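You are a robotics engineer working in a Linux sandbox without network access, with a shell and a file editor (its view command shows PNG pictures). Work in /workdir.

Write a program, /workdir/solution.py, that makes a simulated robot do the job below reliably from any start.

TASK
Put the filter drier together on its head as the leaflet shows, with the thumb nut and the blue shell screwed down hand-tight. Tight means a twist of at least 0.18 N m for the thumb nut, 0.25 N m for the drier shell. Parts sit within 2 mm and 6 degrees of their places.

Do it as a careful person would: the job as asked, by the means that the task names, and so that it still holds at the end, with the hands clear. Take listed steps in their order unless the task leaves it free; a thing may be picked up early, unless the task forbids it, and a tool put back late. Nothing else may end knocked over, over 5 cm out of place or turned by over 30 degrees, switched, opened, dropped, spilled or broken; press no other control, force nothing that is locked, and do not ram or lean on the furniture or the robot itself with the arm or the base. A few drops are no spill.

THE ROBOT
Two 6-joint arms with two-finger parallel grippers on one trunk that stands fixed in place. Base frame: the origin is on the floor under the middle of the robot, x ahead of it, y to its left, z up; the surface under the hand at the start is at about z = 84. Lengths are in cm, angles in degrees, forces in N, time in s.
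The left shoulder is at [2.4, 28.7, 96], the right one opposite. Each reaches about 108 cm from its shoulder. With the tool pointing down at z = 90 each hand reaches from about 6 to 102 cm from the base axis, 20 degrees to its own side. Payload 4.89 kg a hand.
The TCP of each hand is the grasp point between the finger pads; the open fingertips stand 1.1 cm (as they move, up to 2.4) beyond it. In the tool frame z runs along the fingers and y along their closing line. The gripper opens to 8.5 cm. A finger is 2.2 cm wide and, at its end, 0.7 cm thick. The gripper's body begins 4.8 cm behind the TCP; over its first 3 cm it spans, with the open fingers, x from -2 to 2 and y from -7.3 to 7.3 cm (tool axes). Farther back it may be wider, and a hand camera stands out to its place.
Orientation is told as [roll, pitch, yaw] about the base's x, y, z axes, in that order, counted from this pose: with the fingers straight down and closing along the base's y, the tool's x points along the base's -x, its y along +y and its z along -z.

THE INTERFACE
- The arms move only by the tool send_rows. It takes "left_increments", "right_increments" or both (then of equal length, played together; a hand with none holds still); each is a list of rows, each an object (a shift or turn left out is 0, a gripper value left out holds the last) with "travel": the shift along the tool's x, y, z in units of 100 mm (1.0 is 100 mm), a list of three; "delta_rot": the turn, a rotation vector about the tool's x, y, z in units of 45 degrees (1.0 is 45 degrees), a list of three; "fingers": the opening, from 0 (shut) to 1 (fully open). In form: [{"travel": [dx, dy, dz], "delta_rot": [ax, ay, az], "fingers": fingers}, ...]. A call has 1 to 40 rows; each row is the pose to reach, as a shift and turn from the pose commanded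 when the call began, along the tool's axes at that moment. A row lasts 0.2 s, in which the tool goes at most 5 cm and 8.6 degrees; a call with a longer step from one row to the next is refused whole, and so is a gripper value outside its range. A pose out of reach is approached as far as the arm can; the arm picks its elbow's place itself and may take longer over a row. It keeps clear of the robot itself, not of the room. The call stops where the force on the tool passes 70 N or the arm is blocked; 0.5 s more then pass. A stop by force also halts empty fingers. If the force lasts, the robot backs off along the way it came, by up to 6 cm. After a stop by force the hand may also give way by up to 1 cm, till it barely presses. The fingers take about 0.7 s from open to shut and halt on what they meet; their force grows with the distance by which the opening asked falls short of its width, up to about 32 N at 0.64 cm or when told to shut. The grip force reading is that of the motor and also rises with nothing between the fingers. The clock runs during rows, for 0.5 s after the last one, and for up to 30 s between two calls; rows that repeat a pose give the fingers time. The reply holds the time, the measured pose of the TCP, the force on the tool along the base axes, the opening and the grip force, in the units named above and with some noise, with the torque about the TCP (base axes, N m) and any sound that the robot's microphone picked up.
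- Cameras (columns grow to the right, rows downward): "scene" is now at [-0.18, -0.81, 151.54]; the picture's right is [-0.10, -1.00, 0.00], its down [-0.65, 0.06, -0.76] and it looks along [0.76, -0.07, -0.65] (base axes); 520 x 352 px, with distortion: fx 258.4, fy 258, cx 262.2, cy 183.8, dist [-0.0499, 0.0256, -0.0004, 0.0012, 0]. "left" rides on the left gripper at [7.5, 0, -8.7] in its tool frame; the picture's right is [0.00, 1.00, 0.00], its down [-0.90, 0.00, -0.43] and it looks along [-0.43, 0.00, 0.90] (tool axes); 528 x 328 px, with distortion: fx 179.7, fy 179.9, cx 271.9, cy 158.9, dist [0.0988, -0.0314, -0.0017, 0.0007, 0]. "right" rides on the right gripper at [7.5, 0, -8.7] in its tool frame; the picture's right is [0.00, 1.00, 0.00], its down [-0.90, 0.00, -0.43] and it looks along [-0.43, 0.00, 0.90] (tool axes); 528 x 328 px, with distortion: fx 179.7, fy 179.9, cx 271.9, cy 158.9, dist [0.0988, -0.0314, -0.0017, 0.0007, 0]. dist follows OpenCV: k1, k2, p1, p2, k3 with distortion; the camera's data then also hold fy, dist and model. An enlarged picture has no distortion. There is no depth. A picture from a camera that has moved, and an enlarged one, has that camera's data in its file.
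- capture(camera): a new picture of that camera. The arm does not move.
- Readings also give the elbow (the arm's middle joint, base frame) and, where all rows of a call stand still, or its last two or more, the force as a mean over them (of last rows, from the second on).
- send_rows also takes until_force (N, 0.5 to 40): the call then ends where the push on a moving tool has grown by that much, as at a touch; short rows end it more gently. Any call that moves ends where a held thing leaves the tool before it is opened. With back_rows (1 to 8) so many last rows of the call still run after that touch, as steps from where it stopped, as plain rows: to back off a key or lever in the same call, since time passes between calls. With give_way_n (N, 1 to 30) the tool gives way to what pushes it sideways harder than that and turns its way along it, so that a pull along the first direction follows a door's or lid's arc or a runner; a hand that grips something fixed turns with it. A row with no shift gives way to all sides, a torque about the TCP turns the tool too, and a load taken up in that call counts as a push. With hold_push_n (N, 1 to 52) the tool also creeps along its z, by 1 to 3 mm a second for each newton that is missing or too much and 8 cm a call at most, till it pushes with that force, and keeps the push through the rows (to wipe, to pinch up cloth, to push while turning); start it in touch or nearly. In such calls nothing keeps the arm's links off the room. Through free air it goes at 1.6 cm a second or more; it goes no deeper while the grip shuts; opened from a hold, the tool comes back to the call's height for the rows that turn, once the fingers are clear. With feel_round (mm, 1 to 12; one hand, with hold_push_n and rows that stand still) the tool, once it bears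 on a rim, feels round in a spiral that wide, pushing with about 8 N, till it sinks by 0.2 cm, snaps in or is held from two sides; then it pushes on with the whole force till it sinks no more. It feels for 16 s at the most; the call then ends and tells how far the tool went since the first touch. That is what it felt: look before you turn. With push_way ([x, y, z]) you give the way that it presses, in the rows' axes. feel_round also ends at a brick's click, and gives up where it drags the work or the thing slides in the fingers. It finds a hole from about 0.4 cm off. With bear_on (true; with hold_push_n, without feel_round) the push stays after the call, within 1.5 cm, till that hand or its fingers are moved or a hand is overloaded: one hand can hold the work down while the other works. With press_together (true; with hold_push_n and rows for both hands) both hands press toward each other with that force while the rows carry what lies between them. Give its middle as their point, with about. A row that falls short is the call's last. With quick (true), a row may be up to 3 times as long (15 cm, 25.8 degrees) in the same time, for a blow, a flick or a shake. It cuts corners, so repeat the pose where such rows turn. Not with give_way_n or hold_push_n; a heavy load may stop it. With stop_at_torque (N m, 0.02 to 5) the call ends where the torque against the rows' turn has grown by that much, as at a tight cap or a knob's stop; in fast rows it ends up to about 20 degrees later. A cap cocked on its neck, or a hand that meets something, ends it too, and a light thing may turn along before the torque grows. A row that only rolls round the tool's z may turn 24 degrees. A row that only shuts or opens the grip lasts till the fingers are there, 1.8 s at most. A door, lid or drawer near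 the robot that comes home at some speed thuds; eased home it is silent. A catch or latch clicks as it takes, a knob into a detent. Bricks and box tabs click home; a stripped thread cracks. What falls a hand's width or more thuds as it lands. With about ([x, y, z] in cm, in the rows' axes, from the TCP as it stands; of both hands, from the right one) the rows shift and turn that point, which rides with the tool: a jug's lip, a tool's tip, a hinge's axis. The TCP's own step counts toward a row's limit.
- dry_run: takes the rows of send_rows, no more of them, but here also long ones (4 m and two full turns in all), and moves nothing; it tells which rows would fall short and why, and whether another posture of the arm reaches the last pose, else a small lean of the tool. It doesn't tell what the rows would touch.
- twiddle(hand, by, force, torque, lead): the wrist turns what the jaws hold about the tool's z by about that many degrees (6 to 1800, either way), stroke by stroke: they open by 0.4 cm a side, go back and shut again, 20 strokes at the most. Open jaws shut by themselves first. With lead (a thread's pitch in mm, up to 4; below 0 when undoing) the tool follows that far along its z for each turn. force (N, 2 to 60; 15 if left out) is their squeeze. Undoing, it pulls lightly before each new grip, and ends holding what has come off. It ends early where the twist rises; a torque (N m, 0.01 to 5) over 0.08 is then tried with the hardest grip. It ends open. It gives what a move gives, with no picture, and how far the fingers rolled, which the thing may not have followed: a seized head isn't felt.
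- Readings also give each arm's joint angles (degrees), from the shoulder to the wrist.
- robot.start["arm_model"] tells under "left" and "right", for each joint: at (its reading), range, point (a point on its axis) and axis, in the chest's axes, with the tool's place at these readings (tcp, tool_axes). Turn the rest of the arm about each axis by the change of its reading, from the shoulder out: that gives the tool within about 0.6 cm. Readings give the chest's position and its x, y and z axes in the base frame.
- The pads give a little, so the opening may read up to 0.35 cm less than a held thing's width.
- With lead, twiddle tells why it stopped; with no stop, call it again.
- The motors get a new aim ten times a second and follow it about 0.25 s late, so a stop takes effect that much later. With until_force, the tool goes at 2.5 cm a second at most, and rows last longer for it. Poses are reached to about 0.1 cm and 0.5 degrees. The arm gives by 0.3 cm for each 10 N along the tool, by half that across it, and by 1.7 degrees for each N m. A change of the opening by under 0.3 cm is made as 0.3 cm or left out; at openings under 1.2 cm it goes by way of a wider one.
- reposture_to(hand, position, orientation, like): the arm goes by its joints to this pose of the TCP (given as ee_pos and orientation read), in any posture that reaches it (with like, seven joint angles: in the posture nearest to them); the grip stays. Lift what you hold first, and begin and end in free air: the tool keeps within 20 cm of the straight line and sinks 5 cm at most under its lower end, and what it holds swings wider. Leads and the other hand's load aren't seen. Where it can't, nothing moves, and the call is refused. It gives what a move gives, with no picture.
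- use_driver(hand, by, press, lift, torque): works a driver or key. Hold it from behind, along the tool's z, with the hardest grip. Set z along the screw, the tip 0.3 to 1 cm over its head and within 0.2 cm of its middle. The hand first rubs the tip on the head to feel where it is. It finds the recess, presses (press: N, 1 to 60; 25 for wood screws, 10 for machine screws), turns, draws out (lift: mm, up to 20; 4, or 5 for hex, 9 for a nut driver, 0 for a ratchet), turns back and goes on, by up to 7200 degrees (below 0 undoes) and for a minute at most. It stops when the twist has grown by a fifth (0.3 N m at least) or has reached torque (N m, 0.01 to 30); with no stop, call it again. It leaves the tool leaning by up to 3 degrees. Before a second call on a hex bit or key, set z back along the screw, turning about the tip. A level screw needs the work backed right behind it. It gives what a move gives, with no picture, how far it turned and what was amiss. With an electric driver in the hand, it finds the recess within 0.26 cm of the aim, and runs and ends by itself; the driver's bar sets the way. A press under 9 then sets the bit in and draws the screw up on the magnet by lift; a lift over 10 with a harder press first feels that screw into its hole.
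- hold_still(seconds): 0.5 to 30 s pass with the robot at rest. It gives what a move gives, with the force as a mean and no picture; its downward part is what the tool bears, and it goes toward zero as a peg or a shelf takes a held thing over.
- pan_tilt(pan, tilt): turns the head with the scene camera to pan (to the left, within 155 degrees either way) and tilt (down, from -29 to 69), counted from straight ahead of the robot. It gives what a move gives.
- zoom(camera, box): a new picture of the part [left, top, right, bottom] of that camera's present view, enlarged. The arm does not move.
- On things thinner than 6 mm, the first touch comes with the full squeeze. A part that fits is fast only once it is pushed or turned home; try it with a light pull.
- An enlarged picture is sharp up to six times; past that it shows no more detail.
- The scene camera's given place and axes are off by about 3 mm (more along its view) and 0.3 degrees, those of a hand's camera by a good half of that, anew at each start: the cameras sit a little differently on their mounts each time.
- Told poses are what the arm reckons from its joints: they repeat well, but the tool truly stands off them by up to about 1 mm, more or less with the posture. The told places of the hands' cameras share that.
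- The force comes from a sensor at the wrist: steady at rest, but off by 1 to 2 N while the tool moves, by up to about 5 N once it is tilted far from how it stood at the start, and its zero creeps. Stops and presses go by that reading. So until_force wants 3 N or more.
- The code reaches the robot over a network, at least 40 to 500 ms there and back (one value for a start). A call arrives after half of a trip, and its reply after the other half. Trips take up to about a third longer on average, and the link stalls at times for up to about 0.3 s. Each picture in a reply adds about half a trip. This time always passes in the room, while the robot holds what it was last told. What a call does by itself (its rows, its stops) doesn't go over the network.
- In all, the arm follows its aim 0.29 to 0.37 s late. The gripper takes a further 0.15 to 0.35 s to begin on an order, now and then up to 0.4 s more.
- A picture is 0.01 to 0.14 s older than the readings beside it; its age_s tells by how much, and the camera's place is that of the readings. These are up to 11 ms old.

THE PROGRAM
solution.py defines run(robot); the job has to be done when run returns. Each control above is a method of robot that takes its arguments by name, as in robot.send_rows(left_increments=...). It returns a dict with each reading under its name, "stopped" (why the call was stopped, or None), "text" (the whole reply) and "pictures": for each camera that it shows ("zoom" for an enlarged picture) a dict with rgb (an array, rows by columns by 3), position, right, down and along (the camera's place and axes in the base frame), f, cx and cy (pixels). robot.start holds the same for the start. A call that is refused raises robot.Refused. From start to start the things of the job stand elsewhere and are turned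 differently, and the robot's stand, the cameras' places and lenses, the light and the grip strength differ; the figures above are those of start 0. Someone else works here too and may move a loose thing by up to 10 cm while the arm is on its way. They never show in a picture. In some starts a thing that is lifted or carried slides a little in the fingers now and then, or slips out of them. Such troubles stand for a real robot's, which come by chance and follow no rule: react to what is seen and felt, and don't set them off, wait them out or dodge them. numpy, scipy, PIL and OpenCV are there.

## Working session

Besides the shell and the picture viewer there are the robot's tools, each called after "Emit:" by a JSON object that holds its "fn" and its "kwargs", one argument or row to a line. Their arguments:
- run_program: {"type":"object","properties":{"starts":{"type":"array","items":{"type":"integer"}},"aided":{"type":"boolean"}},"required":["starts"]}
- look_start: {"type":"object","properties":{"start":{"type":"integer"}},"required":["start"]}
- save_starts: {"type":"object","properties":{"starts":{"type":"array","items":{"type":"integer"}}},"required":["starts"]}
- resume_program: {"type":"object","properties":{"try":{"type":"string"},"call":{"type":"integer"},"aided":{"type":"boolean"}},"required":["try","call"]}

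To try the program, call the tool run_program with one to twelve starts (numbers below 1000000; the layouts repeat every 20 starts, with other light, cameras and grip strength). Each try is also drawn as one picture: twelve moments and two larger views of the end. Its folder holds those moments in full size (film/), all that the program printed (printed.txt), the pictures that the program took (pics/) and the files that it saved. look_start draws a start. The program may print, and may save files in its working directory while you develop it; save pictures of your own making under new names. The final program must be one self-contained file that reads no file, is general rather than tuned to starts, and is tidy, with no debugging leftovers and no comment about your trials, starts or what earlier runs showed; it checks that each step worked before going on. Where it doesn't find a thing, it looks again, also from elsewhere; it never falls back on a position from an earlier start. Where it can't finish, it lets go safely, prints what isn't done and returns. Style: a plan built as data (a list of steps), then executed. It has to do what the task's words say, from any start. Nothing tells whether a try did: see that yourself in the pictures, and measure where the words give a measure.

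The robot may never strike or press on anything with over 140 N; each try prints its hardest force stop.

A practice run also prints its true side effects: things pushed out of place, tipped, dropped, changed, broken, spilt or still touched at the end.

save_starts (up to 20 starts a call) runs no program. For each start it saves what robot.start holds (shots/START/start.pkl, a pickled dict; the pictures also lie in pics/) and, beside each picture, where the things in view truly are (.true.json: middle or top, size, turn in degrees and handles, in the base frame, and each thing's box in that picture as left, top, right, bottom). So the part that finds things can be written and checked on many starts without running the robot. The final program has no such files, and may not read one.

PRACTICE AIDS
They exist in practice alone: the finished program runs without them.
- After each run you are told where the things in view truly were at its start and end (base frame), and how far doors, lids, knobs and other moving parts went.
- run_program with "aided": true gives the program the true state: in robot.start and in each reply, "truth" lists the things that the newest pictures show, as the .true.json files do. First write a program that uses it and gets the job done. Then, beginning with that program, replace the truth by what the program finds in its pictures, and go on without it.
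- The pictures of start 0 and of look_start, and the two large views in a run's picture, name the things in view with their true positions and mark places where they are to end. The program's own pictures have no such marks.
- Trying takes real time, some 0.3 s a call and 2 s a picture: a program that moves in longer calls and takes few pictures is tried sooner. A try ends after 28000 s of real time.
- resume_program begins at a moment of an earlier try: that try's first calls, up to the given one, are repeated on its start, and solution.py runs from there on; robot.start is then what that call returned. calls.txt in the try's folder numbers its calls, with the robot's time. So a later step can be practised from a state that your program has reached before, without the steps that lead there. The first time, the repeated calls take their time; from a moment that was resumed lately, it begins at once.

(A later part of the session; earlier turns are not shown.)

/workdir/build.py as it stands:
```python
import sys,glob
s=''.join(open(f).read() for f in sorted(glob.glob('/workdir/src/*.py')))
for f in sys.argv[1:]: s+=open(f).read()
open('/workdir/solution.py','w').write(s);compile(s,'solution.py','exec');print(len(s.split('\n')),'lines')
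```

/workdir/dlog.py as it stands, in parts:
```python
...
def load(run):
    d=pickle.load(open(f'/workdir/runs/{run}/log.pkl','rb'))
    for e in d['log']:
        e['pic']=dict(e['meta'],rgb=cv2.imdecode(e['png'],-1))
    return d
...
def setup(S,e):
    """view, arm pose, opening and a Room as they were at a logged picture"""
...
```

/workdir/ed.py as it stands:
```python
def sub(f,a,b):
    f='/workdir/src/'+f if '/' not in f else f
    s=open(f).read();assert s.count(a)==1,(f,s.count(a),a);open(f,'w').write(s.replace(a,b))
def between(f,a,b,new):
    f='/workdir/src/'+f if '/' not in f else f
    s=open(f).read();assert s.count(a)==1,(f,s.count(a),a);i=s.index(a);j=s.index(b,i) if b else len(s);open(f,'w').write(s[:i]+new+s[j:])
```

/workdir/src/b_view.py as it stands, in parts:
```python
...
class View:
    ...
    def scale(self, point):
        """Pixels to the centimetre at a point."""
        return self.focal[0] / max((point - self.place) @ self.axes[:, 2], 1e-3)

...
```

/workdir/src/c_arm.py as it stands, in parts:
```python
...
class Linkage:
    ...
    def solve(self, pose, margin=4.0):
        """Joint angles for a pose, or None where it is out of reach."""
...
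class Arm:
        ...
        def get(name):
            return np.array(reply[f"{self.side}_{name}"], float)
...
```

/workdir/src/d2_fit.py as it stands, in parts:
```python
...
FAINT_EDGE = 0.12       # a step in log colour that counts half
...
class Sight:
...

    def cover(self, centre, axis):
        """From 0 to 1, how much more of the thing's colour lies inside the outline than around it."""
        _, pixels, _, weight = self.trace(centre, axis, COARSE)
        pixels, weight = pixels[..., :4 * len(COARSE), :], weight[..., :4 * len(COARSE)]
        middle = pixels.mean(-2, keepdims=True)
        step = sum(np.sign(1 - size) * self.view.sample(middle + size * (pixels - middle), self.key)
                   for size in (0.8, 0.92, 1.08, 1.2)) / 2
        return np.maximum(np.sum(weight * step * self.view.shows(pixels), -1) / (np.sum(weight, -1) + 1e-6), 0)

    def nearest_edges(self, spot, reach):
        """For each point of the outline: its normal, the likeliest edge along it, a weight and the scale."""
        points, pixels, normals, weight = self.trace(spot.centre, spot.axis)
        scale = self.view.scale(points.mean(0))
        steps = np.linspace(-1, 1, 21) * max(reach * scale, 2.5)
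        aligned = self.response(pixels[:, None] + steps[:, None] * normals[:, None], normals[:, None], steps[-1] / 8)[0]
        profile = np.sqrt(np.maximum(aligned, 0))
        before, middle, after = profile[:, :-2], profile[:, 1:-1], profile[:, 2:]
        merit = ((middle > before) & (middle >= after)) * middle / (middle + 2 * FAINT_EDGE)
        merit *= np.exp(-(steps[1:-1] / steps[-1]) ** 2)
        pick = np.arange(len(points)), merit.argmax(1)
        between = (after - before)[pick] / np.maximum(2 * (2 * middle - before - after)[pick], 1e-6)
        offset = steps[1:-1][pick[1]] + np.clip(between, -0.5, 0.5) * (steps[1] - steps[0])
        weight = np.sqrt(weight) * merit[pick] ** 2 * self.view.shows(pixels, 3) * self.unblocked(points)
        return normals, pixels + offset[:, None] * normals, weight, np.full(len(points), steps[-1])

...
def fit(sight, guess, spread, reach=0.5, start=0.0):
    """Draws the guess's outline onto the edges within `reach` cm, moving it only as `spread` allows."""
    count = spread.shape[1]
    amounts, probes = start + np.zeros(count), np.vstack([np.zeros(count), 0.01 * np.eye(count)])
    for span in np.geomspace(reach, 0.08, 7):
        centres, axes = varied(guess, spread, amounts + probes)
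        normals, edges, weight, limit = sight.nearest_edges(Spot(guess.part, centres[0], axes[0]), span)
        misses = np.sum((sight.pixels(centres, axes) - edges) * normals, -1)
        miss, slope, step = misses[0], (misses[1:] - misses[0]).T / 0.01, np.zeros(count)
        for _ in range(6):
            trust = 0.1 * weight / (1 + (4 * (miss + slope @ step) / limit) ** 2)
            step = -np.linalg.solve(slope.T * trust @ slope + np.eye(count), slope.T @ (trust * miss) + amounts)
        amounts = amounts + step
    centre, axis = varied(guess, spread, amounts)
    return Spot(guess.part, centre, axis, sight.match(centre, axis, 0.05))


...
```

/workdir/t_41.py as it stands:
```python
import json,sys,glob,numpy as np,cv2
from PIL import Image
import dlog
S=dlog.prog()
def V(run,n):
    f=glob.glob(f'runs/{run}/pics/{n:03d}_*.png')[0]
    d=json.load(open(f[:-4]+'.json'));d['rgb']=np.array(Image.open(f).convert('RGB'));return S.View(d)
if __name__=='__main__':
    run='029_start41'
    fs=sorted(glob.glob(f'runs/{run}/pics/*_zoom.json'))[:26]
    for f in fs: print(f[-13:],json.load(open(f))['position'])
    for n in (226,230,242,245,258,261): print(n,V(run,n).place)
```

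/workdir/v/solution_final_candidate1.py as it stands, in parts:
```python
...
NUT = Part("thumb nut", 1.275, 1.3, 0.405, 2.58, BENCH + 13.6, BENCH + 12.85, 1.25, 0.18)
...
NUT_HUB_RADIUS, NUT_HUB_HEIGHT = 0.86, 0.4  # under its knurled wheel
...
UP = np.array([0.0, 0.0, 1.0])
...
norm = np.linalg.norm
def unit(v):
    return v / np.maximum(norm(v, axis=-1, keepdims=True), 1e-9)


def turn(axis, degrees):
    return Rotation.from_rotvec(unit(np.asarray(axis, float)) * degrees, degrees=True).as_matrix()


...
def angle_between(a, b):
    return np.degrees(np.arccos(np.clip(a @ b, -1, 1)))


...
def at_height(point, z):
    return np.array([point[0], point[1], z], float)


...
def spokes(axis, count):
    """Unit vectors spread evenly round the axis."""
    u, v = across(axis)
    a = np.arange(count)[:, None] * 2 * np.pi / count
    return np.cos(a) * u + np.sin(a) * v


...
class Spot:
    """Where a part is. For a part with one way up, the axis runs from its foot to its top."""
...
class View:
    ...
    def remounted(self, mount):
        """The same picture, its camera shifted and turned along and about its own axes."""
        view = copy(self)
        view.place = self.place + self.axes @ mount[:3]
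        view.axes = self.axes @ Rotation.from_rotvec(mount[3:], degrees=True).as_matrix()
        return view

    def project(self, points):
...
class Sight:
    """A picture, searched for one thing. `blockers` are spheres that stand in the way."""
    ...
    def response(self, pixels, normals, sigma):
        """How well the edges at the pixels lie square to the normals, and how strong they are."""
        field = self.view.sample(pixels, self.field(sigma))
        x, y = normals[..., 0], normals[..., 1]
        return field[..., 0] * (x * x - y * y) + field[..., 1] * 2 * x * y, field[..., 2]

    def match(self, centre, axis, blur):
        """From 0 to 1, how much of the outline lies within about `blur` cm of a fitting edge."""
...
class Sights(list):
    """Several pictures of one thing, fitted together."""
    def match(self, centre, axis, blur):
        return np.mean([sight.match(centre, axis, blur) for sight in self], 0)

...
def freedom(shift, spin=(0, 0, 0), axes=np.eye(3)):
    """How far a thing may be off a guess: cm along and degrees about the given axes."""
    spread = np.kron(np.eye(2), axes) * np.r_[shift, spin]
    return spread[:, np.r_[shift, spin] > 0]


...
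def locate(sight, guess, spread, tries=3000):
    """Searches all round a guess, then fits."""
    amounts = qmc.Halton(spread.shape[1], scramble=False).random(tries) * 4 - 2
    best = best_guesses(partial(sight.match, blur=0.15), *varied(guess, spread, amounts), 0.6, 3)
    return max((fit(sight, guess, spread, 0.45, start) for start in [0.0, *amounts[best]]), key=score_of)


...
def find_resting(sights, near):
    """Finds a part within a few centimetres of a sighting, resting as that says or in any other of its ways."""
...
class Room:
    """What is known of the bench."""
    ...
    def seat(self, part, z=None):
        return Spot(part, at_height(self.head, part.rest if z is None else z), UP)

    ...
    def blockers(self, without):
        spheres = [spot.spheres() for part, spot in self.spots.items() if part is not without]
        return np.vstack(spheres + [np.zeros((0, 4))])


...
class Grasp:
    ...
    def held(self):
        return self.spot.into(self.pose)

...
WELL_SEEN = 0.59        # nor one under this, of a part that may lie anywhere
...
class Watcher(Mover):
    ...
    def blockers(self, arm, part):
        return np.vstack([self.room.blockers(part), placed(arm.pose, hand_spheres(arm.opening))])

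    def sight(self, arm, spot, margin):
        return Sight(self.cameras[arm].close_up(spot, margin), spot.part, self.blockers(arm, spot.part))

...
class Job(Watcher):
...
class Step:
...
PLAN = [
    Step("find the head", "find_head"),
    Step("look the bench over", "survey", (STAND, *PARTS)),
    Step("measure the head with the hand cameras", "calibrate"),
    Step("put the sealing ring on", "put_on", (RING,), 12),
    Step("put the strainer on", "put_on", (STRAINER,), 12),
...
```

View /workdir/v/m41b.png

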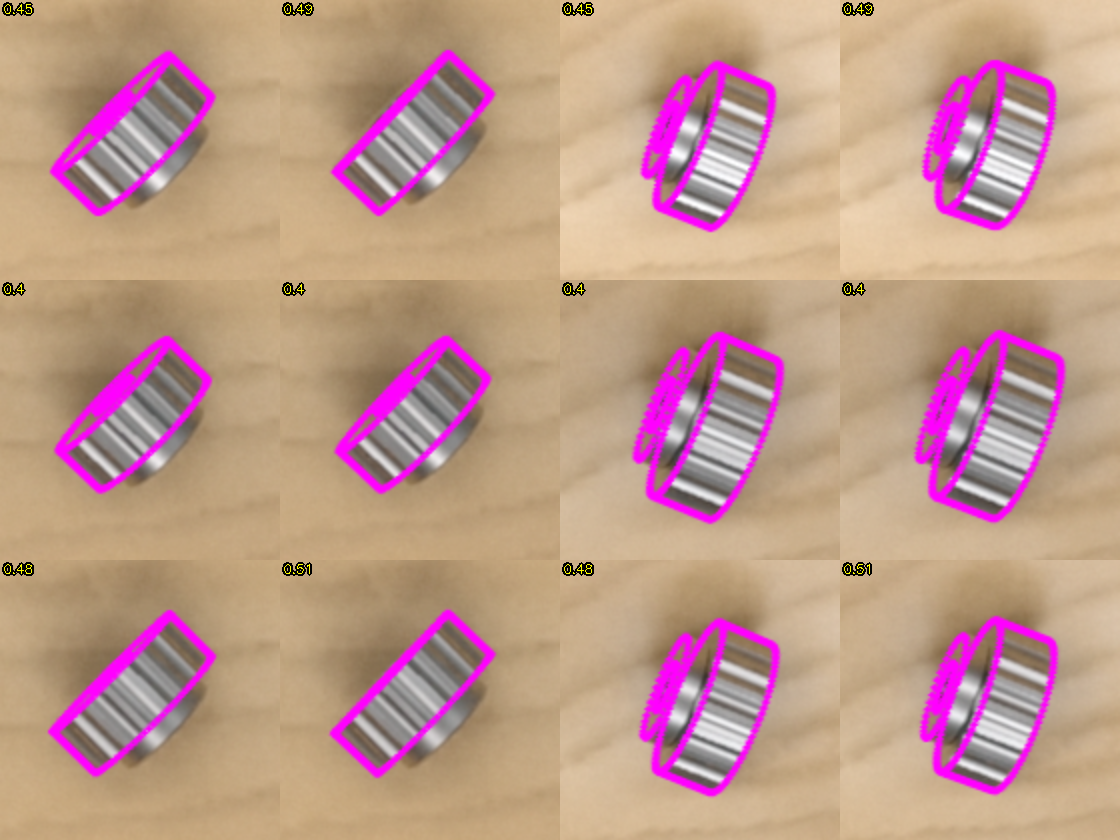

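```bash
cd /workdir && cat dev_log.py; cat t_neg.py; cat x_nut.py; sed -n 260,484p runs/029_start41/calls.txt | awk '{printf "%s:%s ",$1,substr($4,1,2)}'
```

```text
# ======== development overlay: logs pictures, estimates and (if aided) the truth; the program itself does not use it
import pickle as _pickle, time as _time
_LOG=[];_TRUTH={};_JOB=[];_STACK=[]
_F=open('detail.txt','w')
def _p(*a): print(*a,file=_F,flush=True)
class _Spy:
    def __init__(s,robot): s._r=robot;s.start=robot.start;s.Refused=robot.Refused;s.n=0;s.time=0;s._t(robot.start)
    def _t(s,rep):
        t=rep.get('truth') or []
        t=t if isinstance(t,list) else t.get('things',[])
        s.fresh={x['name']:x for x in t};_TRUTH.update(s.fresh)
    def __getattr__(s,k):
        def call(**kw):
            rep=getattr(s._r,k)(**kw);s.n+=1;s.time=rep.get('time',s.time)
            if rep.get('pictures') and 'camera' in kw:
                s._t(rep);j=_JOB[0]
                for name,p in rep['pictures'].items():
                    cam=j.scene if kw['camera']=='scene' else j.cameras[j.arms[kw['camera']=='right']]
                    _LOG.append(dict(n=s.n,tag='/'.join(_STACK),cam=kw['camera'],kind=k,png=cv2.imencode('.png',p['rgb'])[1],meta={a:b for a,b in p.items() if a!='rgb'},truth=dict(_TRUTH),fresh=list(s.fresh),mount=cam.mount.copy(),
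                      spots={q.name:(x.centre,x.axis) for q,x in j.room.spots.items()},rods={a.side:r for a,r in j.rods.items()},
                      arms={a.side:(a.pose.p,a.pose.R,a.opening,a.held and (a.held.part.name,a.held.centre,a.held.axis)) for a in j.arms}))
            elif rep.get('stopped') or 'heard' in rep['text'] or 'feel_round' in kw or k=='twiddle':
                _p(f'      [{s.n} t={s.time:.0f}] {k}:',(rep.get('stopped') or '')[:400 if 'feel_round' in kw else 75],*[l[:250] for l in rep['text'].split('\n') if not l.startswith(('left','right','chest','head ','time','stopped'))])
            return rep
        return call
def _short(x): return x.name.split()[-1] if isinstance(x,Part) else _short(x.part) if isinstance(x,(Spot,Sight)) else x.side[0] if isinstance(x,Arm) else ''
def _spot(x):
    if x is None: return 'None'
    t=_TRUTH.get(x.part.name);s=f'{x.centre} tilt {angle_between(x.axis,UP):.0f} az {bearing(x.axis):.0f} sc {x.score:.2f}'
    return s+(f' | err {x.centre-t["centre"]} tilt {t["tilt"]} yaw {t["yaw"]}' if t else '')
def _wrap(owner,name,show=None):
    f=getattr(owner,name)
    def g(s,*a,**k):
        _STACK.append(' '.join([name]+[x for x in map(_short,a) if x]));n0=s.robot.n
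        try:
            r=f(s,*a,**k)
            if show: _p(f'{n0}-{s.robot.n} t={s.robot.time:.0f}',_STACK[-1]+':',show(s,r,*a))
            return r
        except Setback as e:
            if not hasattr(e,'said'): e.said=1;_p(f'{n0}-{s.robot.n} t={s.robot.time:.0f}',_STACK[-1],'!!',e)
            raise
        finally: _STACK.pop()
    setattr(owner,name,g)
_S=lambda s,r,*a:_spot(r)
for _n in ('look_for_head','look_at','measure_freely','tell_ends','inspect','find'): _wrap(Job,_n,_S)
_wrap(Job,'pick_out',lambda s,r,sight,*a:_spot(r) if r.score<SURE[r.part]+.03 or len(s.rods)==0 or r.part in s.disturbed else f'{r.score:.2f}')
_wrap(Job,'calibrate',lambda s,r:f'{[(a.side,p,s.cameras[a].mount) for a,p in s.rods.items()]} scene {s.scene.mount[:3]}')
_wrap(Job,'look_in_hand',lambda s,r,arm:_spot(arm.held.out_of(arm.pose))+f' open {arm.opening}')
_wrap(Job,'plan_grasp',lambda s,r,*a:f'{r[0].side} tilt {angle_between(r[1].pose.R[:,2],-UP):.0f} cost {r[1].cost:.1f}')
_wrap(Job,'sink',lambda s,r,arm,end,free:f'{r} z {s.held_height(arm):.2f} end {end:.2f} xy {(arm.pose.point(arm.held.centre)-s.rods[arm])[:2]} F {arm.force-free} M {arm.moment}')
_wrap(Job,'feel_in',lambda s,r,arm,end,free:f'{r} z {s.held_height(arm):.2f} xy {(arm.pose.point(arm.held.centre)-s.rods[arm])[:2]}')
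for _n in ('press_ring','put_down','put_on','screw_down','recover','pick_up'): _wrap(Job,_n,lambda s,r,*a:'done')
_wrap(Job,'survey')
_ms=foot_signs
def foot_signs(sight,shell):
    r=_ms(sight,shell);_p(f'   foot_signs az {bearing(shell.axis):.0f}: {r:.2f}');return r
_init=Job.__init__
def _init2(s,robot): _init(s,robot);_JOB[:]=[s]
Job.__init__=_init2
_run=run
def run(robot):
    np.set_printoptions(suppress=True,precision=2,linewidth=200);t0=_time.process_time();spy=_Spy(robot)
    try: (globals().get('_dev') or _run)(spy)
    except Exception:
        import traceback;print(traceback.format_exc()[-900:])
    finally:
        _pickle.dump(dict(log=_LOG,head=_JOB[0].room.spots.get(HEAD) and _JOB[0].room.head),open('log.pkl','wb'));_p('calls',spy.n,'cpu',round(_time.process_time()-t0))
from dlog import *
import sys,time
S=prog();globals().update({k:v for k,v in vars(S).items() if not k.startswith('__')})
M=pickle.load(open('v/mounts.pkl','rb'))
# on-head: hypothesis of the next part on the picture of the previous one; close look: loose vs resting
for run in RUNS:
    d=load(run);out=[]
    for e in d['log']:
        for k,part in enumerate(PARTS):
            if e['tag'] not in('seat '+part.name,'look '+part.name): continue
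            m,off=M[run,e['cam']];v=View(e['pic']).remounted(m)
            p,R,op,held=e['arms'][e['cam']];pose=Pose(p,R)
            bl=placed(pose,np.vstack([finger_spheres(op),gripper_spheres(op)]))
            if e['tag'][0]=='s' and k<4:
                n=PARTS[k+1];f=locate(Sight(v,n,bl),Spot(n,at_height(d['head']+off,n.rest),UP),freedom((.08,.08,.4),(1,1,0)))
                out.append('no-%s %.2f(%.1f)'%(n.name.split()[-1][:4],f.score,f.centre[2]-n.rest))
            if e['tag'][0]=='l':
                g=Spot(part,e['extra'][0]+[.5,-.4,0],e['extra'][1]);s=Sight(v,part,bl);t0=time.time()
                a=locate(s,g,on_bench(g,1.0));b=locate(s,g,freedom((1,1,.8),(14,14,14)),20000)
                out.append('%s %.2f/%.2f(%.1f,%.0f)'%(part.name.split()[-1][:4],a.score,b.score,norm(a.centre-b.centre),angle_between(a.axis,b.axis)))
    print(run[9:],' '.join(out),'%.1fs'%(time.time()-t0))

# dev experiment: only the nut; dropped until it has landed on its side or upside down
_drive=Mover.drive;_state=dict(n=0,odd=False)
_pick=Job.pick_up
def _pick2(self,spot):
    if spot.part is not NUT: return _pick(self,spot)
    if _TRUTH['thumb nut']['tilt']>20: _state['odd']=True
    _p('== pick: true tilt',_TRUTH['thumb nut']['tilt'],'believed',spot.axis)
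    return _pick(self,spot)
Job.pick_up=_pick2
def _drive2(self,arm,goal):
    if arm.held and arm.held.part is NUT and not _state['odd'] and _state['n']<4:
        _state['n']+=1;poses=route(arm,goal,self.room.obstacles());k=int(.35*len(poses))+1
        arm.play(poses[:k]);arm.line(Pose(arm.aim.p,arm.aim.R@turn([0,1,0],-35 if _state['n']%2 else 25)));sp=arm.held.out_of(arm.pose);_p('== DROP',sp.centre,sp.axis,'head',self.room.head)
        arm.grip(3.4);arm.grip(0)
    _drive(self,arm,goal)
Mover.drive=_drive2
PLAN[8:]=[Step("clear","park_both")]
260:zo 261:se 262:se 263:zo 264:se 265:se 266:ca 267:zo 268:zo 269:zo 270:zo 271:zo 272:zo 273:se 274:zo 275:se 276:se 277:zo 278:se 279:se 280:se 281:ca 282:zo 283:zo 284:zo 285:zo 286:zo 287:zo 288:se 289:zo 290:zo 291:se 292:zo 293:zo 294:se 295:zo 296:zo 297:se 298:se 299:zo 300:zo 301:se 302:se 303:zo 304:zo 305:se 306:zo 307:zo 308:se 309:zo 310:se 311:se 312:zo 313:se 314:se 315:se 316:ca 317:zo 318:zo 319:zo 320:zo 321:zo 322:zo 323:se 324:zo 325:zo 326:se 327:zo 328:zo 329:se 330:zo 331:zo 332:se 333:se 334:zo 335:zo 336:se 337:se 338:zo 339:zo 340:se 341:zo 342:zo 343:se 344:zo 345:se 346:se 347:zo 348:se 349:se 350:se 351:ca 352:zo 353:zo 354:zo 355:zo 356:zo 357:zo 358:se 359:zo 360:zo 361:se 362:zo 363:zo 364:se 365:zo 366:zo 367:se 368:se 369:zo 370:zo 371:se 372:se 373:zo 374:zo 375:se 376:zo 377:zo 378:se 379:zo 380:se 381:zo 382:se 383:se 384:ca 385:zo 386:zo 387:zo 388:zo 389:zo 390:zo 391:se 392:zo 393:zo 394:se 395:zo 396:zo 397:se 398:zo 399:zo 400:se 401:se 402:zo 403:zo 404:se 405:se 406:zo 407:zo 408:se 409:zo 410:zo 411:se 412:zo 413:se 414:zo 415:se 416:se 417:ca 418:zo 419:zo 420:zo 421:zo 422:zo 423:zo 424:se 425:zo 426:zo 427:se 428:zo 429:zo 430:se 431:zo 432:zo 433:se 434:se 435:zo 436:zo 437:se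 438:se 439:zo 440:zo 441:se 442:zo 443:zo 444:se 445:zo 446:se 447:se 448:zo 449:se 450:se 451:ca 452:zo 453:zo 454:zo 455:zo 456:zo 457:zo 458:se 459:zo 460:zo 461:se 462:zo 463:zo 464:se 465:zo 466:zo 467:se 468:se 469:zo 470:zo 471:se 472:se 473:zo 474:zo 475:se 476:zo 477:zo 478:se 479:zo 480:se 481:se 482:zo 483:se 484:se 
```

```bash
cd /workdir && python3 - <<'E'
import json,glob
run='029_start41'
for f in sorted(glob.glob(f'runs/{run}/pics/*_zoom.json')):
    n=int(f[-13:-10]);d=json.load(open(f))
    if n>220 and d['position'][2]<112: print(n,d['position'],round(d['f']))
E
ls runs | tr '\n' ' '
```

```text
226 [52.33, -15.7, 106.06] 667
230 [64.44, -17.79, 104.24] 632
242 [52.13, -16.12, 106.03] 632
245 [63.64, -17.85, 104.31] 707
258 [53.45, -15.52, 106.1] 673
261 [64.58, -18.46, 104.28] 667
296 [63.05, -4.86, 106.12] 834
299 [72.73, -13.31, 104.27] 742
311 [52.74, -15.11, 106.38] 674
314 [63.87, -18.09, 104.53] 646
349 [25.25, 0.72, 106.09] 639
352 [37.08, -1.27, 104.31] 639
385 [25.3, -4.74, 106.08] 639
388 [37.69, -5.67, 104.29] 639
422 [49.21, 2.52, 104.29] 691
424 [56.1, 8.43, 104.29] 698
456 [65.39, -6.76, 105.98] 698
458 [71.63, 2.82, 104.31] 690
490 [61.22, -1.6, 106.2] 633
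493 [67.43, 9.24, 104.35] 660
525 [63.27, -4.5, 106.16] 639
528 [70.24, 5.33, 104.38] 639
002_start1 003_start1 004_start1 005_start1 006_start1 007_start1 008_start1 009_start1 010_start1 011_start0 012_start0 013_start1 013_start10 013_start2 013_start3 013_start4 013_start5 013_start6 013_start7 013_start8 013_start9 014_start1 015_start11 015_start12 015_start2 015_start3 015_start5 015_start6 015_start8 015_start9 016_start9 017_start6 018_start13 018_start14 018_start15 018_start16 018_start17 018_start18 018_start19 018_start3 018_start5 019_start13 020_start16 021_start13 022_start13 023_start0 023_start10 023_start13 023_start2 023_start4 023_start7 024_start20 024_start21 024_start22 024_start23 024_start24 024_start25 025_start14 025_start2 025_start6 025_start9 026_start14 026_start16 026_start2 026_start9 027_start11 027_start16 027_start2 027_start5 027_start9 028_start26 028_start27 028_start28 028_start29 028_start30 028_start31 028_start32 028_start33 028_start34 028_start35 029_start36 029_start37 029_start38 029_start39 029_start40 029_start41 029_start42 029_start43 029_start44 029_start45 
```

```bash
cd /workdir && cat > t_41c.py <<'E'
from t_41 import *
import pickle,os
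from multiprocessing import Pool
cases=[]
def near_of(views):
    A=np.zeros((3,3));b=np.zeros(3)
    for v in views:
        d=S.unit(v.axes@np.r_[(v.size/2-v.middle)/v.focal,1]);P=np.eye(3)-np.outer(d,d);A+=P;b+=P@v.place
    return np.linalg.solve(A,b)
def build():
    run='029_start41';mount=np.array([0,.07,.12,.02,-.05,0])
    room=S.Room();room.spots[S.HEAD]=S.Spot(S.HEAD,np.array([60.,-3,84]),np.array([1.,0,0]))
    for p in (S.RING,S.STRAINER,S.CORE): room.spots[p]=room.seat(p)
    for a,b in ((226,230),(242,245),(258,261),(296,299),(311,314),(349,352),(385,388),(422,424),(456,458),(490,493),(525,528)):
        vs=[V(run,n).remounted(mount) for n in (a,b)]
        cases.append((f'41:{a}','thumb nut',vs,[room.blockers(S.NUT)]*2,np.array([55.6,-15.2,85.27]),90))
    for r in sorted(os.listdir('runs')):
        if r[:3]<'023' or not os.path.exists(f'runs/{r}/log.pkl'): continue
        L=[e for e in pickle.load(open(f'runs/{r}/log.pkl','rb'))['log'] if 'measure_freely' in e['tag']]
        for e in L: e['pic']=dict(e['meta'],rgb=cv2.imdecode(e['png'],-1))
        for e,f in zip(L[::2],L[1::2]):
            part=[p for p in S.PARTS if e['tag'].endswith(p.name.split()[-1])][0]
            if part is S.RING or f['n']-e['n']>5: continue
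            su=[dlog.setup(S,x) for x in (e,f)];t=f['truth'].get(part.name)
            cases.append((f'{r}:{e["n"]}',part.name,[s[0] for s in su],[s[3](part) for s in su],np.array(t['centre']),t['tilt']))
def work(k):
    name,pn,vs,bl,tc,tilt=cases[k];part=[p for p in S.PARTS if p.name==pn][0]
    ss=S.Sights([S.Sight(v,part,b) for v,b in zip(vs,bl)]);c=near_of(vs)
    near=S.Spot(part,S.at_height(c,84+part.height/2) if c[2]<90 else c,S.UP)
    sq=S.find_resting(ss,near);fr=S.locate(ss,sq,S.freedom((1,1,.8),(15,15,15)),20000)
    sp=fr if fr.score>sq.score+.08 else sq
    return f'{name:18s} {pn[-7:]:8s} {"TRUE " if S.norm(sp.centre-tc)<.6 else "false"} tilt {tilt:5.0f}/{S.angle_between(sp.axis,S.UP):4.0f} z {sp.centre[2]:.1f} '+' '.join('%.2f'%ss.match(sp.centre,sp.axis,b) for b in (.05,.08,.11,.15,.2))
if __name__=='__main__':
    build()
    with Pool(6) as P:
        for l in P.map(work,range(len(cases))): print(l)
E
nproc; time python3 t_41c.py
```

```text
2
Still running in the background as job /tmp/bash_jobs.1000/a9d08f719a5a (pid 8487).
```

```bash
cd /workdir; J=/tmp/bash_jobs.1000/a9d08f719a5a; ls $J; cat $J/rc $J/stdout $J/stderr 2>/dev/null | tail -80; ps aux | grep t_41c | head; free -g; md5sum solution.py
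```

```text
pid
stderr
stdout
waiter
2
agent     8933  0.0  0.0   4320  2700 ?        S    21:01   0:00 grep t_41c
               total        used        free      shared  buff/cache   available
Mem:               3           1           2           0           0           2
Swap:              0           0           0
3b0ac313c40bcc107a787f86fd0fd058  solution.py
```

```bash
cd /workdir && kill -- -$(cat /tmp/bash_jobs.1000/a9d08f719a5a/pid); sleep 1; python3 - <<'E'
s=open('t_41c.py').read()
s=s.replace("""    with Pool(6) as P:
        for l in P.map(work,range(len(cases))): print(l)""","""    print(len(cases),flush=True)
    for k in range(len(cases)): print(work(k),flush=True)""")
open('t_41c.py','w').write(s)
E
time timeout 540 python3 t_41c.py
```

```text
165
41:226             umb nut  TRUE  tilt    90/  90 z 85.3 0.45 0.49 0.54 0.53 0.49
41:242             umb nut  TRUE  tilt    90/  90 z 85.3 0.38 0.43 0.43 0.46 0.45
41:258             umb nut  TRUE  tilt    90/  90 z 85.3 0.46 0.50 0.51 0.48 0.48
41:296             umb nut  false tilt    90/ 180 z 84.7 0.38 0.45 0.51 0.57 0.59
41:311             umb nut  TRUE  tilt    90/  90 z 85.3 0.48 0.51 0.52 0.52 0.49
41:349             umb nut  false tilt    90/  90 z 85.3 0.25 0.22 0.20 0.18 0.14
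41:385             umb nut  false tilt    90/  90 z 85.3 0.24 0.23 0.21 0.20 0.16
41:422             umb nut  false tilt    90/  90 z 85.3 0.39 0.40 0.43 0.48 0.50
41:456             umb nut  false tilt    90/  90 z 85.3 0.50 0.55 0.56 0.57 0.57
41:490             umb nut  false tilt    90/  90 z 85.3 0.34 0.41 0.41 0.49 0.54
41:525             umb nut  false tilt    90/  90 z 85.3 0.35 0.37 0.37 0.40 0.43
023_start0:179     trainer  TRUE  tilt   180/   0 z 84.6 0.72 0.75 0.78 0.82 0.86
023_start0:239     nt core  false tilt    90/  75 z 85.0 0.64 0.65 0.68 0.70 0.71
023_start0:252     nt core  false tilt    90/  90 z 86.1 0.42 0.42 0.42 0.38 0.38
023_start0:265     nt core  false tilt    90/ 107 z 84.4 0.57 0.59 0.62 0.65 0.66
023_start0:278     nt core  false tilt    90/  77 z 85.2 0.65 0.68 0.69 0.70 0.70
023_start0:291     nt core  false tilt    90/ 111 z 84.2 0.56 0.61 0.65 0.69 0.70
023_start0:304     nt core  false tilt    90/  74 z 84.9 0.69 0.71 0.73 0.74 0.75
023_start0:317     nt core  false tilt    90/ 113 z 84.2 0.56 0.60 0.64 0.67 0.67
023_start0:330     nt core  false tilt    90/ 111 z 84.2 0.56 0.61 0.65 0.69 0.70
023_start0:343     nt core  false tilt    90/ 113 z 84.2 0.56 0.60 0.63 0.66 0.67
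023_start13:167    trainer  TRUE  tilt     0/   0 z 84.6 0.88 0.89 0.87 0.82 0.80
023_start13:226    nt core  TRUE  tilt    90/  90 z 86.1 0.74 0.77 0.77 0.76 0.75
023_start13:363    r shell  TRUE  tilt    90/  90 z 86.9 0.89 0.91 0.91 0.91 0.90
023_start2:180     trainer  false tilt     0/   0 z 84.6 0.87 0.88 0.86 0.81 0.75
023_start2:242     nt core  TRUE  tilt    90/  90 z 86.1 0.69 0.73 0.76 0.75 0.74
023_start2:312     umb nut  TRUE  tilt   180/ 180 z 84.7 0.77 0.78 0.78 0.78 0.77
023_start2:343     umb nut  false tilt   180/ 180 z 84.7 0.74 0.76 0.76 0.76 0.74
023_start2:372     umb nut  TRUE  tilt     0/   0 z 84.7 0.81 0.88 0.91 0.91 0.92
023_start2:400     umb nut  TRUE  tilt   180/ 180 z 84.6 0.77 0.79 0.79 0.79 0.77
023_start2:426     umb nut  false tilt   180/ 180 z 84.6 0.73 0.74 0.73 0.73 0.73
024_start21:145    nt core  false tilt     0/  90 z 86.1 0.49 0.49 0.48 0.47 0.48
024_start21:179    nt core  false tilt     0/  90 z 86.1 0.47 0.48 0.47 0.47 0.47
024_start21:209    nt core  false tilt     0/  90 z 86.1 0.49 0.49 0.48 0.47 0.47
024_start21:240    nt core  false tilt     0/  90 z 86.1 0.50 0.50 0.49 0.48 0.48
024_start21:265    nt core  false tilt     0/  84 z 85.6 0.43 0.42 0.46 0.49 0.49
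024_start21:300    nt core  false tilt     0/  90 z 86.1 0.51 0.52 0.52 0.52 0.52bash:  8957 Killed                     timeout 540 python3 t_41c.py

real	2m44.620s
user	3m31.052s
sys	0m51.010s
```

```bash
cd /workdir
cat > t_41d.py <<'E'
from t_41 import *
import pickle,os
from t_41c import near_of
def cases():
    run='029_start41';mount=np.array([0,.07,.12,.02,-.05,0])
    room=S.Room();room.spots[S.HEAD]=S.Spot(S.HEAD,np.array([60.,-3,84]),np.array([1.,0,0]))
    for p in (S.RING,S.STRAINER,S.CORE): room.spots[p]=room.seat(p)
    for a,b in ((226,230),(242,245),(258,261),(296,299),(311,314),(349,352),(385,388),(422,424),(456,458),(490,493),(525,528)):
        vs=[V(run,n).remounted(mount) for n in (a,b)]
        yield f'41:{a}',vs,[room.blockers(S.NUT)]*2,np.array([55.6,-15.2,85.27]),90
    for r in sorted(os.listdir('runs')):
        if r[:3]<'025' or not os.path.exists(f'runs/{r}/log.pkl'): continue
        L=[e for e in pickle.load(open(f'runs/{r}/log.pkl','rb'))['log'] if e['tag'].endswith('measure_freely nut')]
        for e,f in zip(L[::2],L[1::2]):
            if f['n']-e['n']>5: continue
            su=[dlog.setup(S,dict(x,pic=dict(x['meta'],rgb=cv2.imdecode(x['png'],-1)))) for x in (e,f)];t=f['truth']['thumb nut']
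            yield f'{r}:{e["n"]}',[s[0] for s in su],[s[3](S.NUT) for s in su],np.array(t['centre']),t['tilt']
def knurl(sight,centre,axis):
    view=sight.view;ways=S.spokes(axis,120)
    points=centre+.2*axis+S.NUT.radius*ways[ways@S.unit(view.place-centre)>.35]
    if not len(points): return 0
    pixels=view.project(points)
    normals=S.unit(view.project(points+.1*axis)-pixels)[:,::-1]*[1,-1]
    a,s=sight.response(pixels,normals,1.0)
    return np.mean(a/(s+S.FAINT_EDGE**2))
if __name__=='__main__':
  for name,vs,bl,tc,tilt in cases():
    ss=S.Sights([S.Sight(v,S.NUT,b) for v,b in zip(vs,bl)]);c=near_of(vs)
    near=S.Spot(S.NUT,S.at_height(c,84.65) if c[2]<90 else c,S.UP)
    sp=S.find_resting(ss,near)
    print(f'{name:18s} {"TRUE " if S.norm(sp.centre-tc)<.6 else "false"} {S.norm(sp.centre-tc):4.1f} tilt {tilt:4.0f}/{S.angle_between(sp.axis,S.UP):4.0f} {sp.score:.2f} knurl',' '.join('%.2f'%knurl(s,sp.centre,sp.axis) for s in ss),flush=True)
E
time timeout 560 python3 t_41d.py
```

```text
41:226             TRUE   0.0 tilt   90/  90 0.45 knurl 0.77 0.77
41:242             TRUE   0.1 tilt   90/  90 0.38 knurl 0.79 0.75
41:258             TRUE   0.0 tilt   90/  90 0.46 knurl 0.76 0.74
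41:296             false 11.1 tilt   90/ 180 0.38 knurl 0.00 -0.14
41:311             TRUE   0.0 tilt   90/  90 0.48 knurl 0.75 0.77
41:349             false 34.7 tilt   90/  90 0.25 knurl -0.01 0.06
41:385             false 30.8 tilt   90/  90 0.24 knurl 0.02 0.05
41:422             false 13.1 tilt   90/  90 0.39 knurl -0.46 0.16
41:456             false 15.2 tilt   90/  90 0.50 knurl -0.06 -0.06
41:490             false 16.0 tilt   90/  90 0.34 knurl -0.06 -0.02
41:525             false 15.0 tilt   90/  90 0.35 knurl -0.04 -0.69
025_start14:65     TRUE   0.1 tilt    0/   0 0.78 knurl -0.16 -0.02
025_start14:96     TRUE   0.1 tilt    0/   0 0.78 knurl -0.25 -0.10
025_start14:130    TRUE   0.1 tilt    0/   0 0.82 knurl 0.00 -0.02
025_start14:180    false 24.0 tilt   45/  90 0.06 knurl 0.00 -0.04
025_start14:213    false 10.0 tilt   45/  44 0.12 knurl 0.00 -0.00
025_start14:244    false  9.1 tilt   45/  90 0.54 knurl 0.03 0.03
025_start14:278    false  9.9 tilt   45/  90 0.55 knurl -0.77 -0.60
025_start14:316    false 12.9 tilt   45/  90 0.52 knurl -0.02 0.04
025_start14:358    false  9.7 tilt   45/  90 0.51 knurl -0.44 -0.36
025_start14:395    false 10.0 tilt   45/  90 0.56 knurl -0.78 -0.60
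025_start14:428    false 13.8 tilt   45/  90 0.56 knurl -0.06 -0.00
025_start2:78      TRUE   0.1 tilt    0/   0 0.78 knurl -0.11 0.04
025_start2:113     TRUE   0.1 tilt  180/ 180 0.80 knurl 0.00 0.01
025_start2:165     false 35.3 tilt   90/  90 0.41 knurl -0.43 -0.78
025_start2:185     false 53.3 tilt   90/  90 0.09 knurl -0.12 -0.06
025_start2:208     false 11.7 tilt   90/ 180 0.31 knurl -0.03 -0.14
025_start2:240     false 19.5 tilt   90/  90 0.08 knurl -0.02 -0.04
025_start2:260     false 21.6 tilt   90/ 180 0.39 knurl 0.00 -0.08
025_start2:292     TRUE   0.1 tilt   90/  90 0.66 knurl 0.68 0.70
025_start2:325     false 14.7 tilt   90/  90 0.67 knurl -0.00 -0.11
025_start2:358     false 16.5 tilt   90/  90 0.53 knurl -0.25 0.20
025_start2:390     false 21.1 tilt   90/  90 0.62 knurl 0.25 0.30
025_start6:78      false 85.4 tilt   90/  90 0.62 knurl -0.20 -0.12
025_start6:112     false 85.6 tilt   90/  90 0.45 knurl -0.15 -0.80
025_start6:144     false 90.1 tilt   90/  90 0.38 knurl -0.09 0.02
025_start6:177     false 90.1 tilt   90/  90 0.42 knurl -0.23 -0.06
025_start6:210     false 90.1 tilt   90/  90 0.44 knurl -0.24 -0.05
025_start6:243     false 86.5 tilt   90/  90 0.56 knurl -0.08 0.32
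025_start6:274     false 84.4 tilt   90/  90 0.42 knurl -0.00 -0.16
025_start6:306     false 89.9 tilt   90/  90 0.45 knurl -0.14 -0.02
025_start6:337     false 86.3 tilt   90/  90 0.69 knurl -0.23 0.20
025_start6:376     false 85.9 tilt   90/  90 0.49 knurl -0.21 -0.12
025_start6:408     false 85.0 tilt   90/  90 0.64 knurl -0.35 -0.13
025_start9:78      TRUE   0.1 tilt    0/   0 0.81 knurl 0.00 -0.00
025_start9:112     TRUE   0.3 tilt  166/   0 0.67 knurl 0.00 -0.07
025_start9:148     TRUE   0.3 tilt  166/   0 0.65 knurl 0.00 -0.03
025_start9:184     TRUE   0.4 tilt  166/   0 0.65 knurl 0.00 0.02
025_start9:216     TRUE   0.3 tilt  166/   0 0.71 knurl 0.00 0.04
025_start9:248     TRUE   0.3 tilt  166/   0 0.70 knurl 0.00 0.04
025_start9:287     TRUE   0.3 tilt  166/   0 0.69 knurl 0.00 -0.22
025_start9:325     false  4.6 tilt  166/  90 0.57 knurl -0.20 -0.35
025_start9:357     false 24.0 tilt  166/  90 0.76 knurl -0.04 0.13
025_start9:388     false 19.5 tilt  166/ 180 0.31 knurl 0.00 0.00
025_start9:419     false 23.4 tilt  166/  90 0.74 knurl -0.26 0.10
026_start14:79     TRUE   0.1 tilt    0/   0 0.75 knurl -0.07 -0.04
026_start14:111    false 18.7 tilt    0/  90 0.35 knurl -0.02 0.11
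026_start14:124    false 18.9 tilt    0/  90 0.34 knurl 0.05 0.11
026_start14:137    false  0.8 tilt    0/  90 0.30 knurl 0.19 0.14
026_start14:170    TRUE   0.1 tilt  180/   0 0.82 knurl 0.00 0.00
026_start14:201    TRUE   0.1 tilt    0/   0 0.80 knurl 0.00 -0.00
026_start14:229    TRUE   0.1 tilt    0/   0 0.81 knurl 0.00 0.00
026_start16:78     TRUE   0.2 tilt    0/   0 0.82 knurl 0.00 0.03
026_start16:117    false 19.1 tilt   90/  90 0.47 knurl 0.02 0.14
026_start16:133    false 19.5 tilt   90/  90 0.67 knurl 0.14 0.19
026_start16:168    false 19.0 tilt   90/  90 0.68 knurl 0.02 0.22
026_start16:205    false 10.7 tilt   90/  90 0.55 knurl 0.06 -0.16
026_start16:221    false 19.0 tilt   90/  90 0.68 knurl 0.05 0.24
026_start16:247    false 19.2 tilt   90/  90 0.71 knurl 0.03 0.29
026_start16:269    false 19.0 tilt   90/  90 0.68 knurl 0.03 0.25
026_start16:295    false 19.0 tilt   90/  90 0.68 knurl 0.06 0.27
026_start16:321    false  3.6 tilt   90/  90 0.83 knurl -0.45 -0.53
026_start16:341    false 19.0 tilt   90/  90 0.67 knurl 0.02 0.21
026_start2:73      TRUE   0.1 tilt    0/   0 0.81 knurl 0.00 0.04
026_start2:107     TRUE   0.1 tilt    0/   0 0.76 knurl -0.04 0.02
026_start2:140     TRUE   0.1 tilt    0/   0 0.82 knurl 0.00 0.02
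026_start2:173     false  3.0 tilt   33/  90 0.46 knurl -0.08 -0.11
026_start9:80      TRUE   0.1 tilt    0/   0 0.80 knurl 0.00 0.03
026_start9:113     false 18.6 tilt    0/ 180 0.78 knurl 0.00 0.03
026_start9:148     TRUE   0.1 tilt    0/   0 0.83 knurl 0.00 0.08
026_start9:180     false 10.5 tilt    0/ 180 0.75 knurl 0.00 0.02
026_start9:213     false 28.1 tilt   90/  90 0.33 knurl -0.30 0.03Traceback (most recent call last):
  File "/workdir/t_41d.py", line 30, in <module>
    sp=S.find_resting(ss,near)
  File "sol", line 906, in find_resting
  File "sol", line 906, in <genexpr>
  File "sol", line 779, in locate
  File "sol", line 766, in best_guesses
  File "sol", line 726, in match
  File "sol", line 688, in match
  File "sol", line 680, in response
  File "sol", line 655, in field
  File "sol", line 626, in blurred
cv2.error: std::bad_alloc

real	3m23.333s
user	5m43.242s
sys	0m1.158s
```

```bash
cd /workdir && python3 - <<'E'
from ed import *
sub('b_view.py',"return self.focal[0] / max((point - self.place) @ self.axes[:, 2], 1e-3)","return self.focal[0] / max((point - self.place) @ self.axes[:, 2], 4.0)")
sub('d2_fit.py','''    def cover(self, centre, axis):''','''    def knurl(self, centre, axis):
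        """Up to 1, how plainly the side of the nut's wheel shows its grooves."""
        ways = spokes(axis, 120)
        points = centre + NUT_HUB_HEIGHT / 2 * axis + NUT.radius * ways[ways @ unit(self.view.place - centre) > 0.35]
        pixels = self.view.project(points)
        normals = unit(self.view.project(points + 0.1 * axis) - pixels)[:, ::-1] * [1, -1]
        aligned, strength = self.response(pixels, normals, 1.0)
        return np.mean(aligned / (strength + FAINT_EDGE ** 2))

    def score(self, centre, axis):
        """How well a fit is borne out. From close by, a nut on its rim is told chiefly by its knurl."""
        match = self.match(centre, axis, 0.05)
        side_on = max(abs(axis[2]), abs(axis @ unit(self.view.place - centre))) < 0.6
        if self.part is NUT and side_on and self.view.scale(centre) > 20:
            return (match + 2 * self.knurl(centre, axis)) / 3
        return match

    def cover(self, centre, axis):''')
sub('d2_fit.py','''    def nearest_edges(self, spot, reach):
        return map(''','''    def score(self, centre, axis):
        return np.mean([sight.score(centre, axis) for sight in self])

    def nearest_edges(self, spot, reach):
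        return map(''')
sub('d2_fit.py',"return Spot(guess.part, centre, axis, sight.match(centre, axis, 0.05))","return Spot(guess.part, centre, axis, sight.score(centre, axis))")
E
cat > t_41e.py <<'E'
from t_41d import *
for name,vs,bl,tc,tilt in cases():
    if name[:3] not in ('41:','027','028') and not(name[:3]=='025' and tilt==90): continue
    ss=S.Sights([S.Sight(v,S.NUT,b) for v,b in zip(vs,bl)]);c=near_of(vs)
    if not 80<c[2]<100: continue
    near=S.Spot(S.NUT,S.at_height(c,84.65) if c[2]<90 else c,S.UP)
    sq=S.find_resting(ss,near);fr=S.locate(ss,sq,S.freedom((1,1,.8),(15,15,15)),20000)
    sp=fr if fr.score>sq.score+.08 else sq
    print(f'{name:18s} {"TRUE " if S.norm(sp.centre-tc)<.6 else "false"} {S.norm(sp.centre-tc):4.1f} tilt {tilt:4.0f}/{S.angle_between(sp.axis,S.UP):4.0f} {sp.score:.2f}',[round(float(s.view.scale(sp.centre))) for s in ss],flush=True)
E
time timeout 560 python3 t_41e.py
```

```text
41:226             TRUE   0.0 tilt   90/  90 0.66 [32, 30]
41:242             TRUE   0.1 tilt   90/  90 0.64 [30, 34]
41:258             TRUE   0.0 tilt   90/  90 0.65 [32, 32]
41:296             false 11.1 tilt   90/ 180 0.38 [39, 34]
41:311             TRUE   0.0 tilt   90/  90 0.67 [32, 31]
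41:349             false 34.7 tilt   90/  90 0.10 [31, 29]
41:385             false 30.7 tilt   90/  90 0.10 [31, 29]
41:422             false 13.4 tilt   90/  85 0.39 [34, 32]
41:456             false 15.8 tilt   90/  90 0.19 [33, 33]
41:490             false 19.2 tilt   90/ 180 0.30 [29, 31]
41:525             false 15.5 tilt   90/  90 0.15 [31, 30]
025_start2:165     false 36.6 tilt   90/  90 0.11 [44, 38]
025_start2:185     false 53.0 tilt   90/  90 0.01 [30, 31]
025_start2:208     false 11.7 tilt   90/ 180 0.31 [30, 33]
025_start2:240     false 18.2 tilt   90/   0 0.02 [38, 34]
025_start2:260     false 21.6 tilt   90/ 180 0.39 [30, 34]
025_start2:292     TRUE   0.1 tilt   90/  90 0.68 [32, 32]
025_start2:325     false 12.3 tilt   90/  90 0.30 [32, 31]
025_start2:358     false 20.5 tilt   90/  90 0.27 [29, 33]
025_start2:390     false 21.1 tilt   90/  90 0.39 [30, 32]
025_start6:78      false 85.2 tilt   90/  90 0.16 [34, 30]
025_start6:112     false 85.3 tilt   90/  14 0.35 [43, 37]
025_start6:144     false 89.5 tilt   90/   0 0.21 [30, 30]
025_start6:177     false 89.5 tilt   90/   0 0.21 [30, 30]
025_start6:210     false 89.5 tilt   90/   0 0.20 [30, 30]
025_start6:243     false 86.5 tilt   90/  90 0.27 [32, 30]
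025_start6:274     false 84.4 tilt   90/  90 0.14 [31, 30]
025_start6:306     false 89.5 tilt   90/   0 0.21 [30, 30]
025_start6:337     false 86.2 tilt   90/  90 0.41 [32, 29]
025_start6:376     false 85.7 tilt   90/  90 0.14 [44, 35]
025_start6:408     false 85.0 tilt   90/  90 0.18 [31, 31]
027_start11:212    TRUE   0.1 tilt    0/   0 0.82 [31, 31]
027_start11:246    TRUE   0.1 tilt  180/ 180 0.73 [31, 31]
027_start11:281    TRUE   0.1 tilt    0/   0 0.80 [31, 31]
027_start11:312    TRUE   0.1 tilt  180/ 180 0.76 [31, 31]
027_start11:343    TRUE   0.1 tilt  180/ 180 0.77 [31, 31]
027_start11:377    TRUE   0.1 tilt   90/  90 0.65 [50, 35]
027_start16:175    TRUE   0.1 tilt   90/  90 0.74 [31, 35]
027_start2:206     TRUE   0.1 tilt  180/ 180 0.73 [31, 31]
027_start2:241     TRUE   0.1 tilt   90/  90 0.65 [32, 32]
027_start2:256     TRUE   0.1 tilt   90/  90 0.65 [31, 36]
027_start5:203     TRUE   0.1 tilt  180/ 180 0.76 [31, 31]
027_start5:239     TRUE   0.1 tilt    0/   0 0.82 [31, 31]
027_start9:230     TRUE   0.0 tilt    0/   0 0.76 [31, 31]
027_start9:256     false  3.4 tilt    0/ 180 0.75 [31, 31]
027_start9:290     false  5.0 tilt  180/ 180 0.76 [31, 31]
027_start9:323     TRUE   0.0 tilt  180/ 180 0.76 [31, 31]
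027_start9:354     false  0.7 tilt   90/ 180 0.22 [29, 31]
027_start9:422     false 21.5 tilt   90/  90 0.23 [31, 31]
027_start9:458     TRUE   0.1 tilt   90/  90 0.69 [49, 37]
027_start9:489     false 22.9 tilt   90/  90 0.32 [31, 32]
027_start9:523     false 20.9 tilt   90/  90 0.40 [33, 32]
027_start9:557     false 23.1 tilt   90/  90 0.34 [30, 32]
028_start27:191    false  5.1 tilt    0/ 180 0.71 [31, 31]
028_start27:223    TRUE   0.1 tilt   90/  90 0.70 [46, 33]
028_start27:253    TRUE   0.1 tilt    0/   0 0.82 [31, 30]
real	3m26.518s
user	5m21.691s
sys	0m2.361s
```

```bash
cd /workdir && cat > x_rim.py <<'E'

# dev experiment: the nut is first laid on its rim, then has to be found and fitted
_st=dict(laid=False)
_boh=berth_on_head;_ptp=places_to_put_down;_pd=Job.put_down
def berth_on_head(arm,held,room,obstacles):
    return (np.inf,None) if held.part is NUT and not _st['laid'] else _boh(arm,held,room,obstacles)
def places_to_put_down(part,room,obstacles):
    places=_ptp(part,room,obstacles)
    if part is NUT and not _st['laid']:
        places=[Spot(part,p.centre,turn(UP,37)@p.axis) for p in places if p.lying]
    return places
def _pd2(self,arm):
    _pd(self,arm);_st['laid']=True
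Job.put_down=_pd2
PLAN[7:]=[Step("clear","park_both")]
del PLAN[3:6]
E
python3 build.py dev_log.py x_rim.py
```

```text
1926 lines
```

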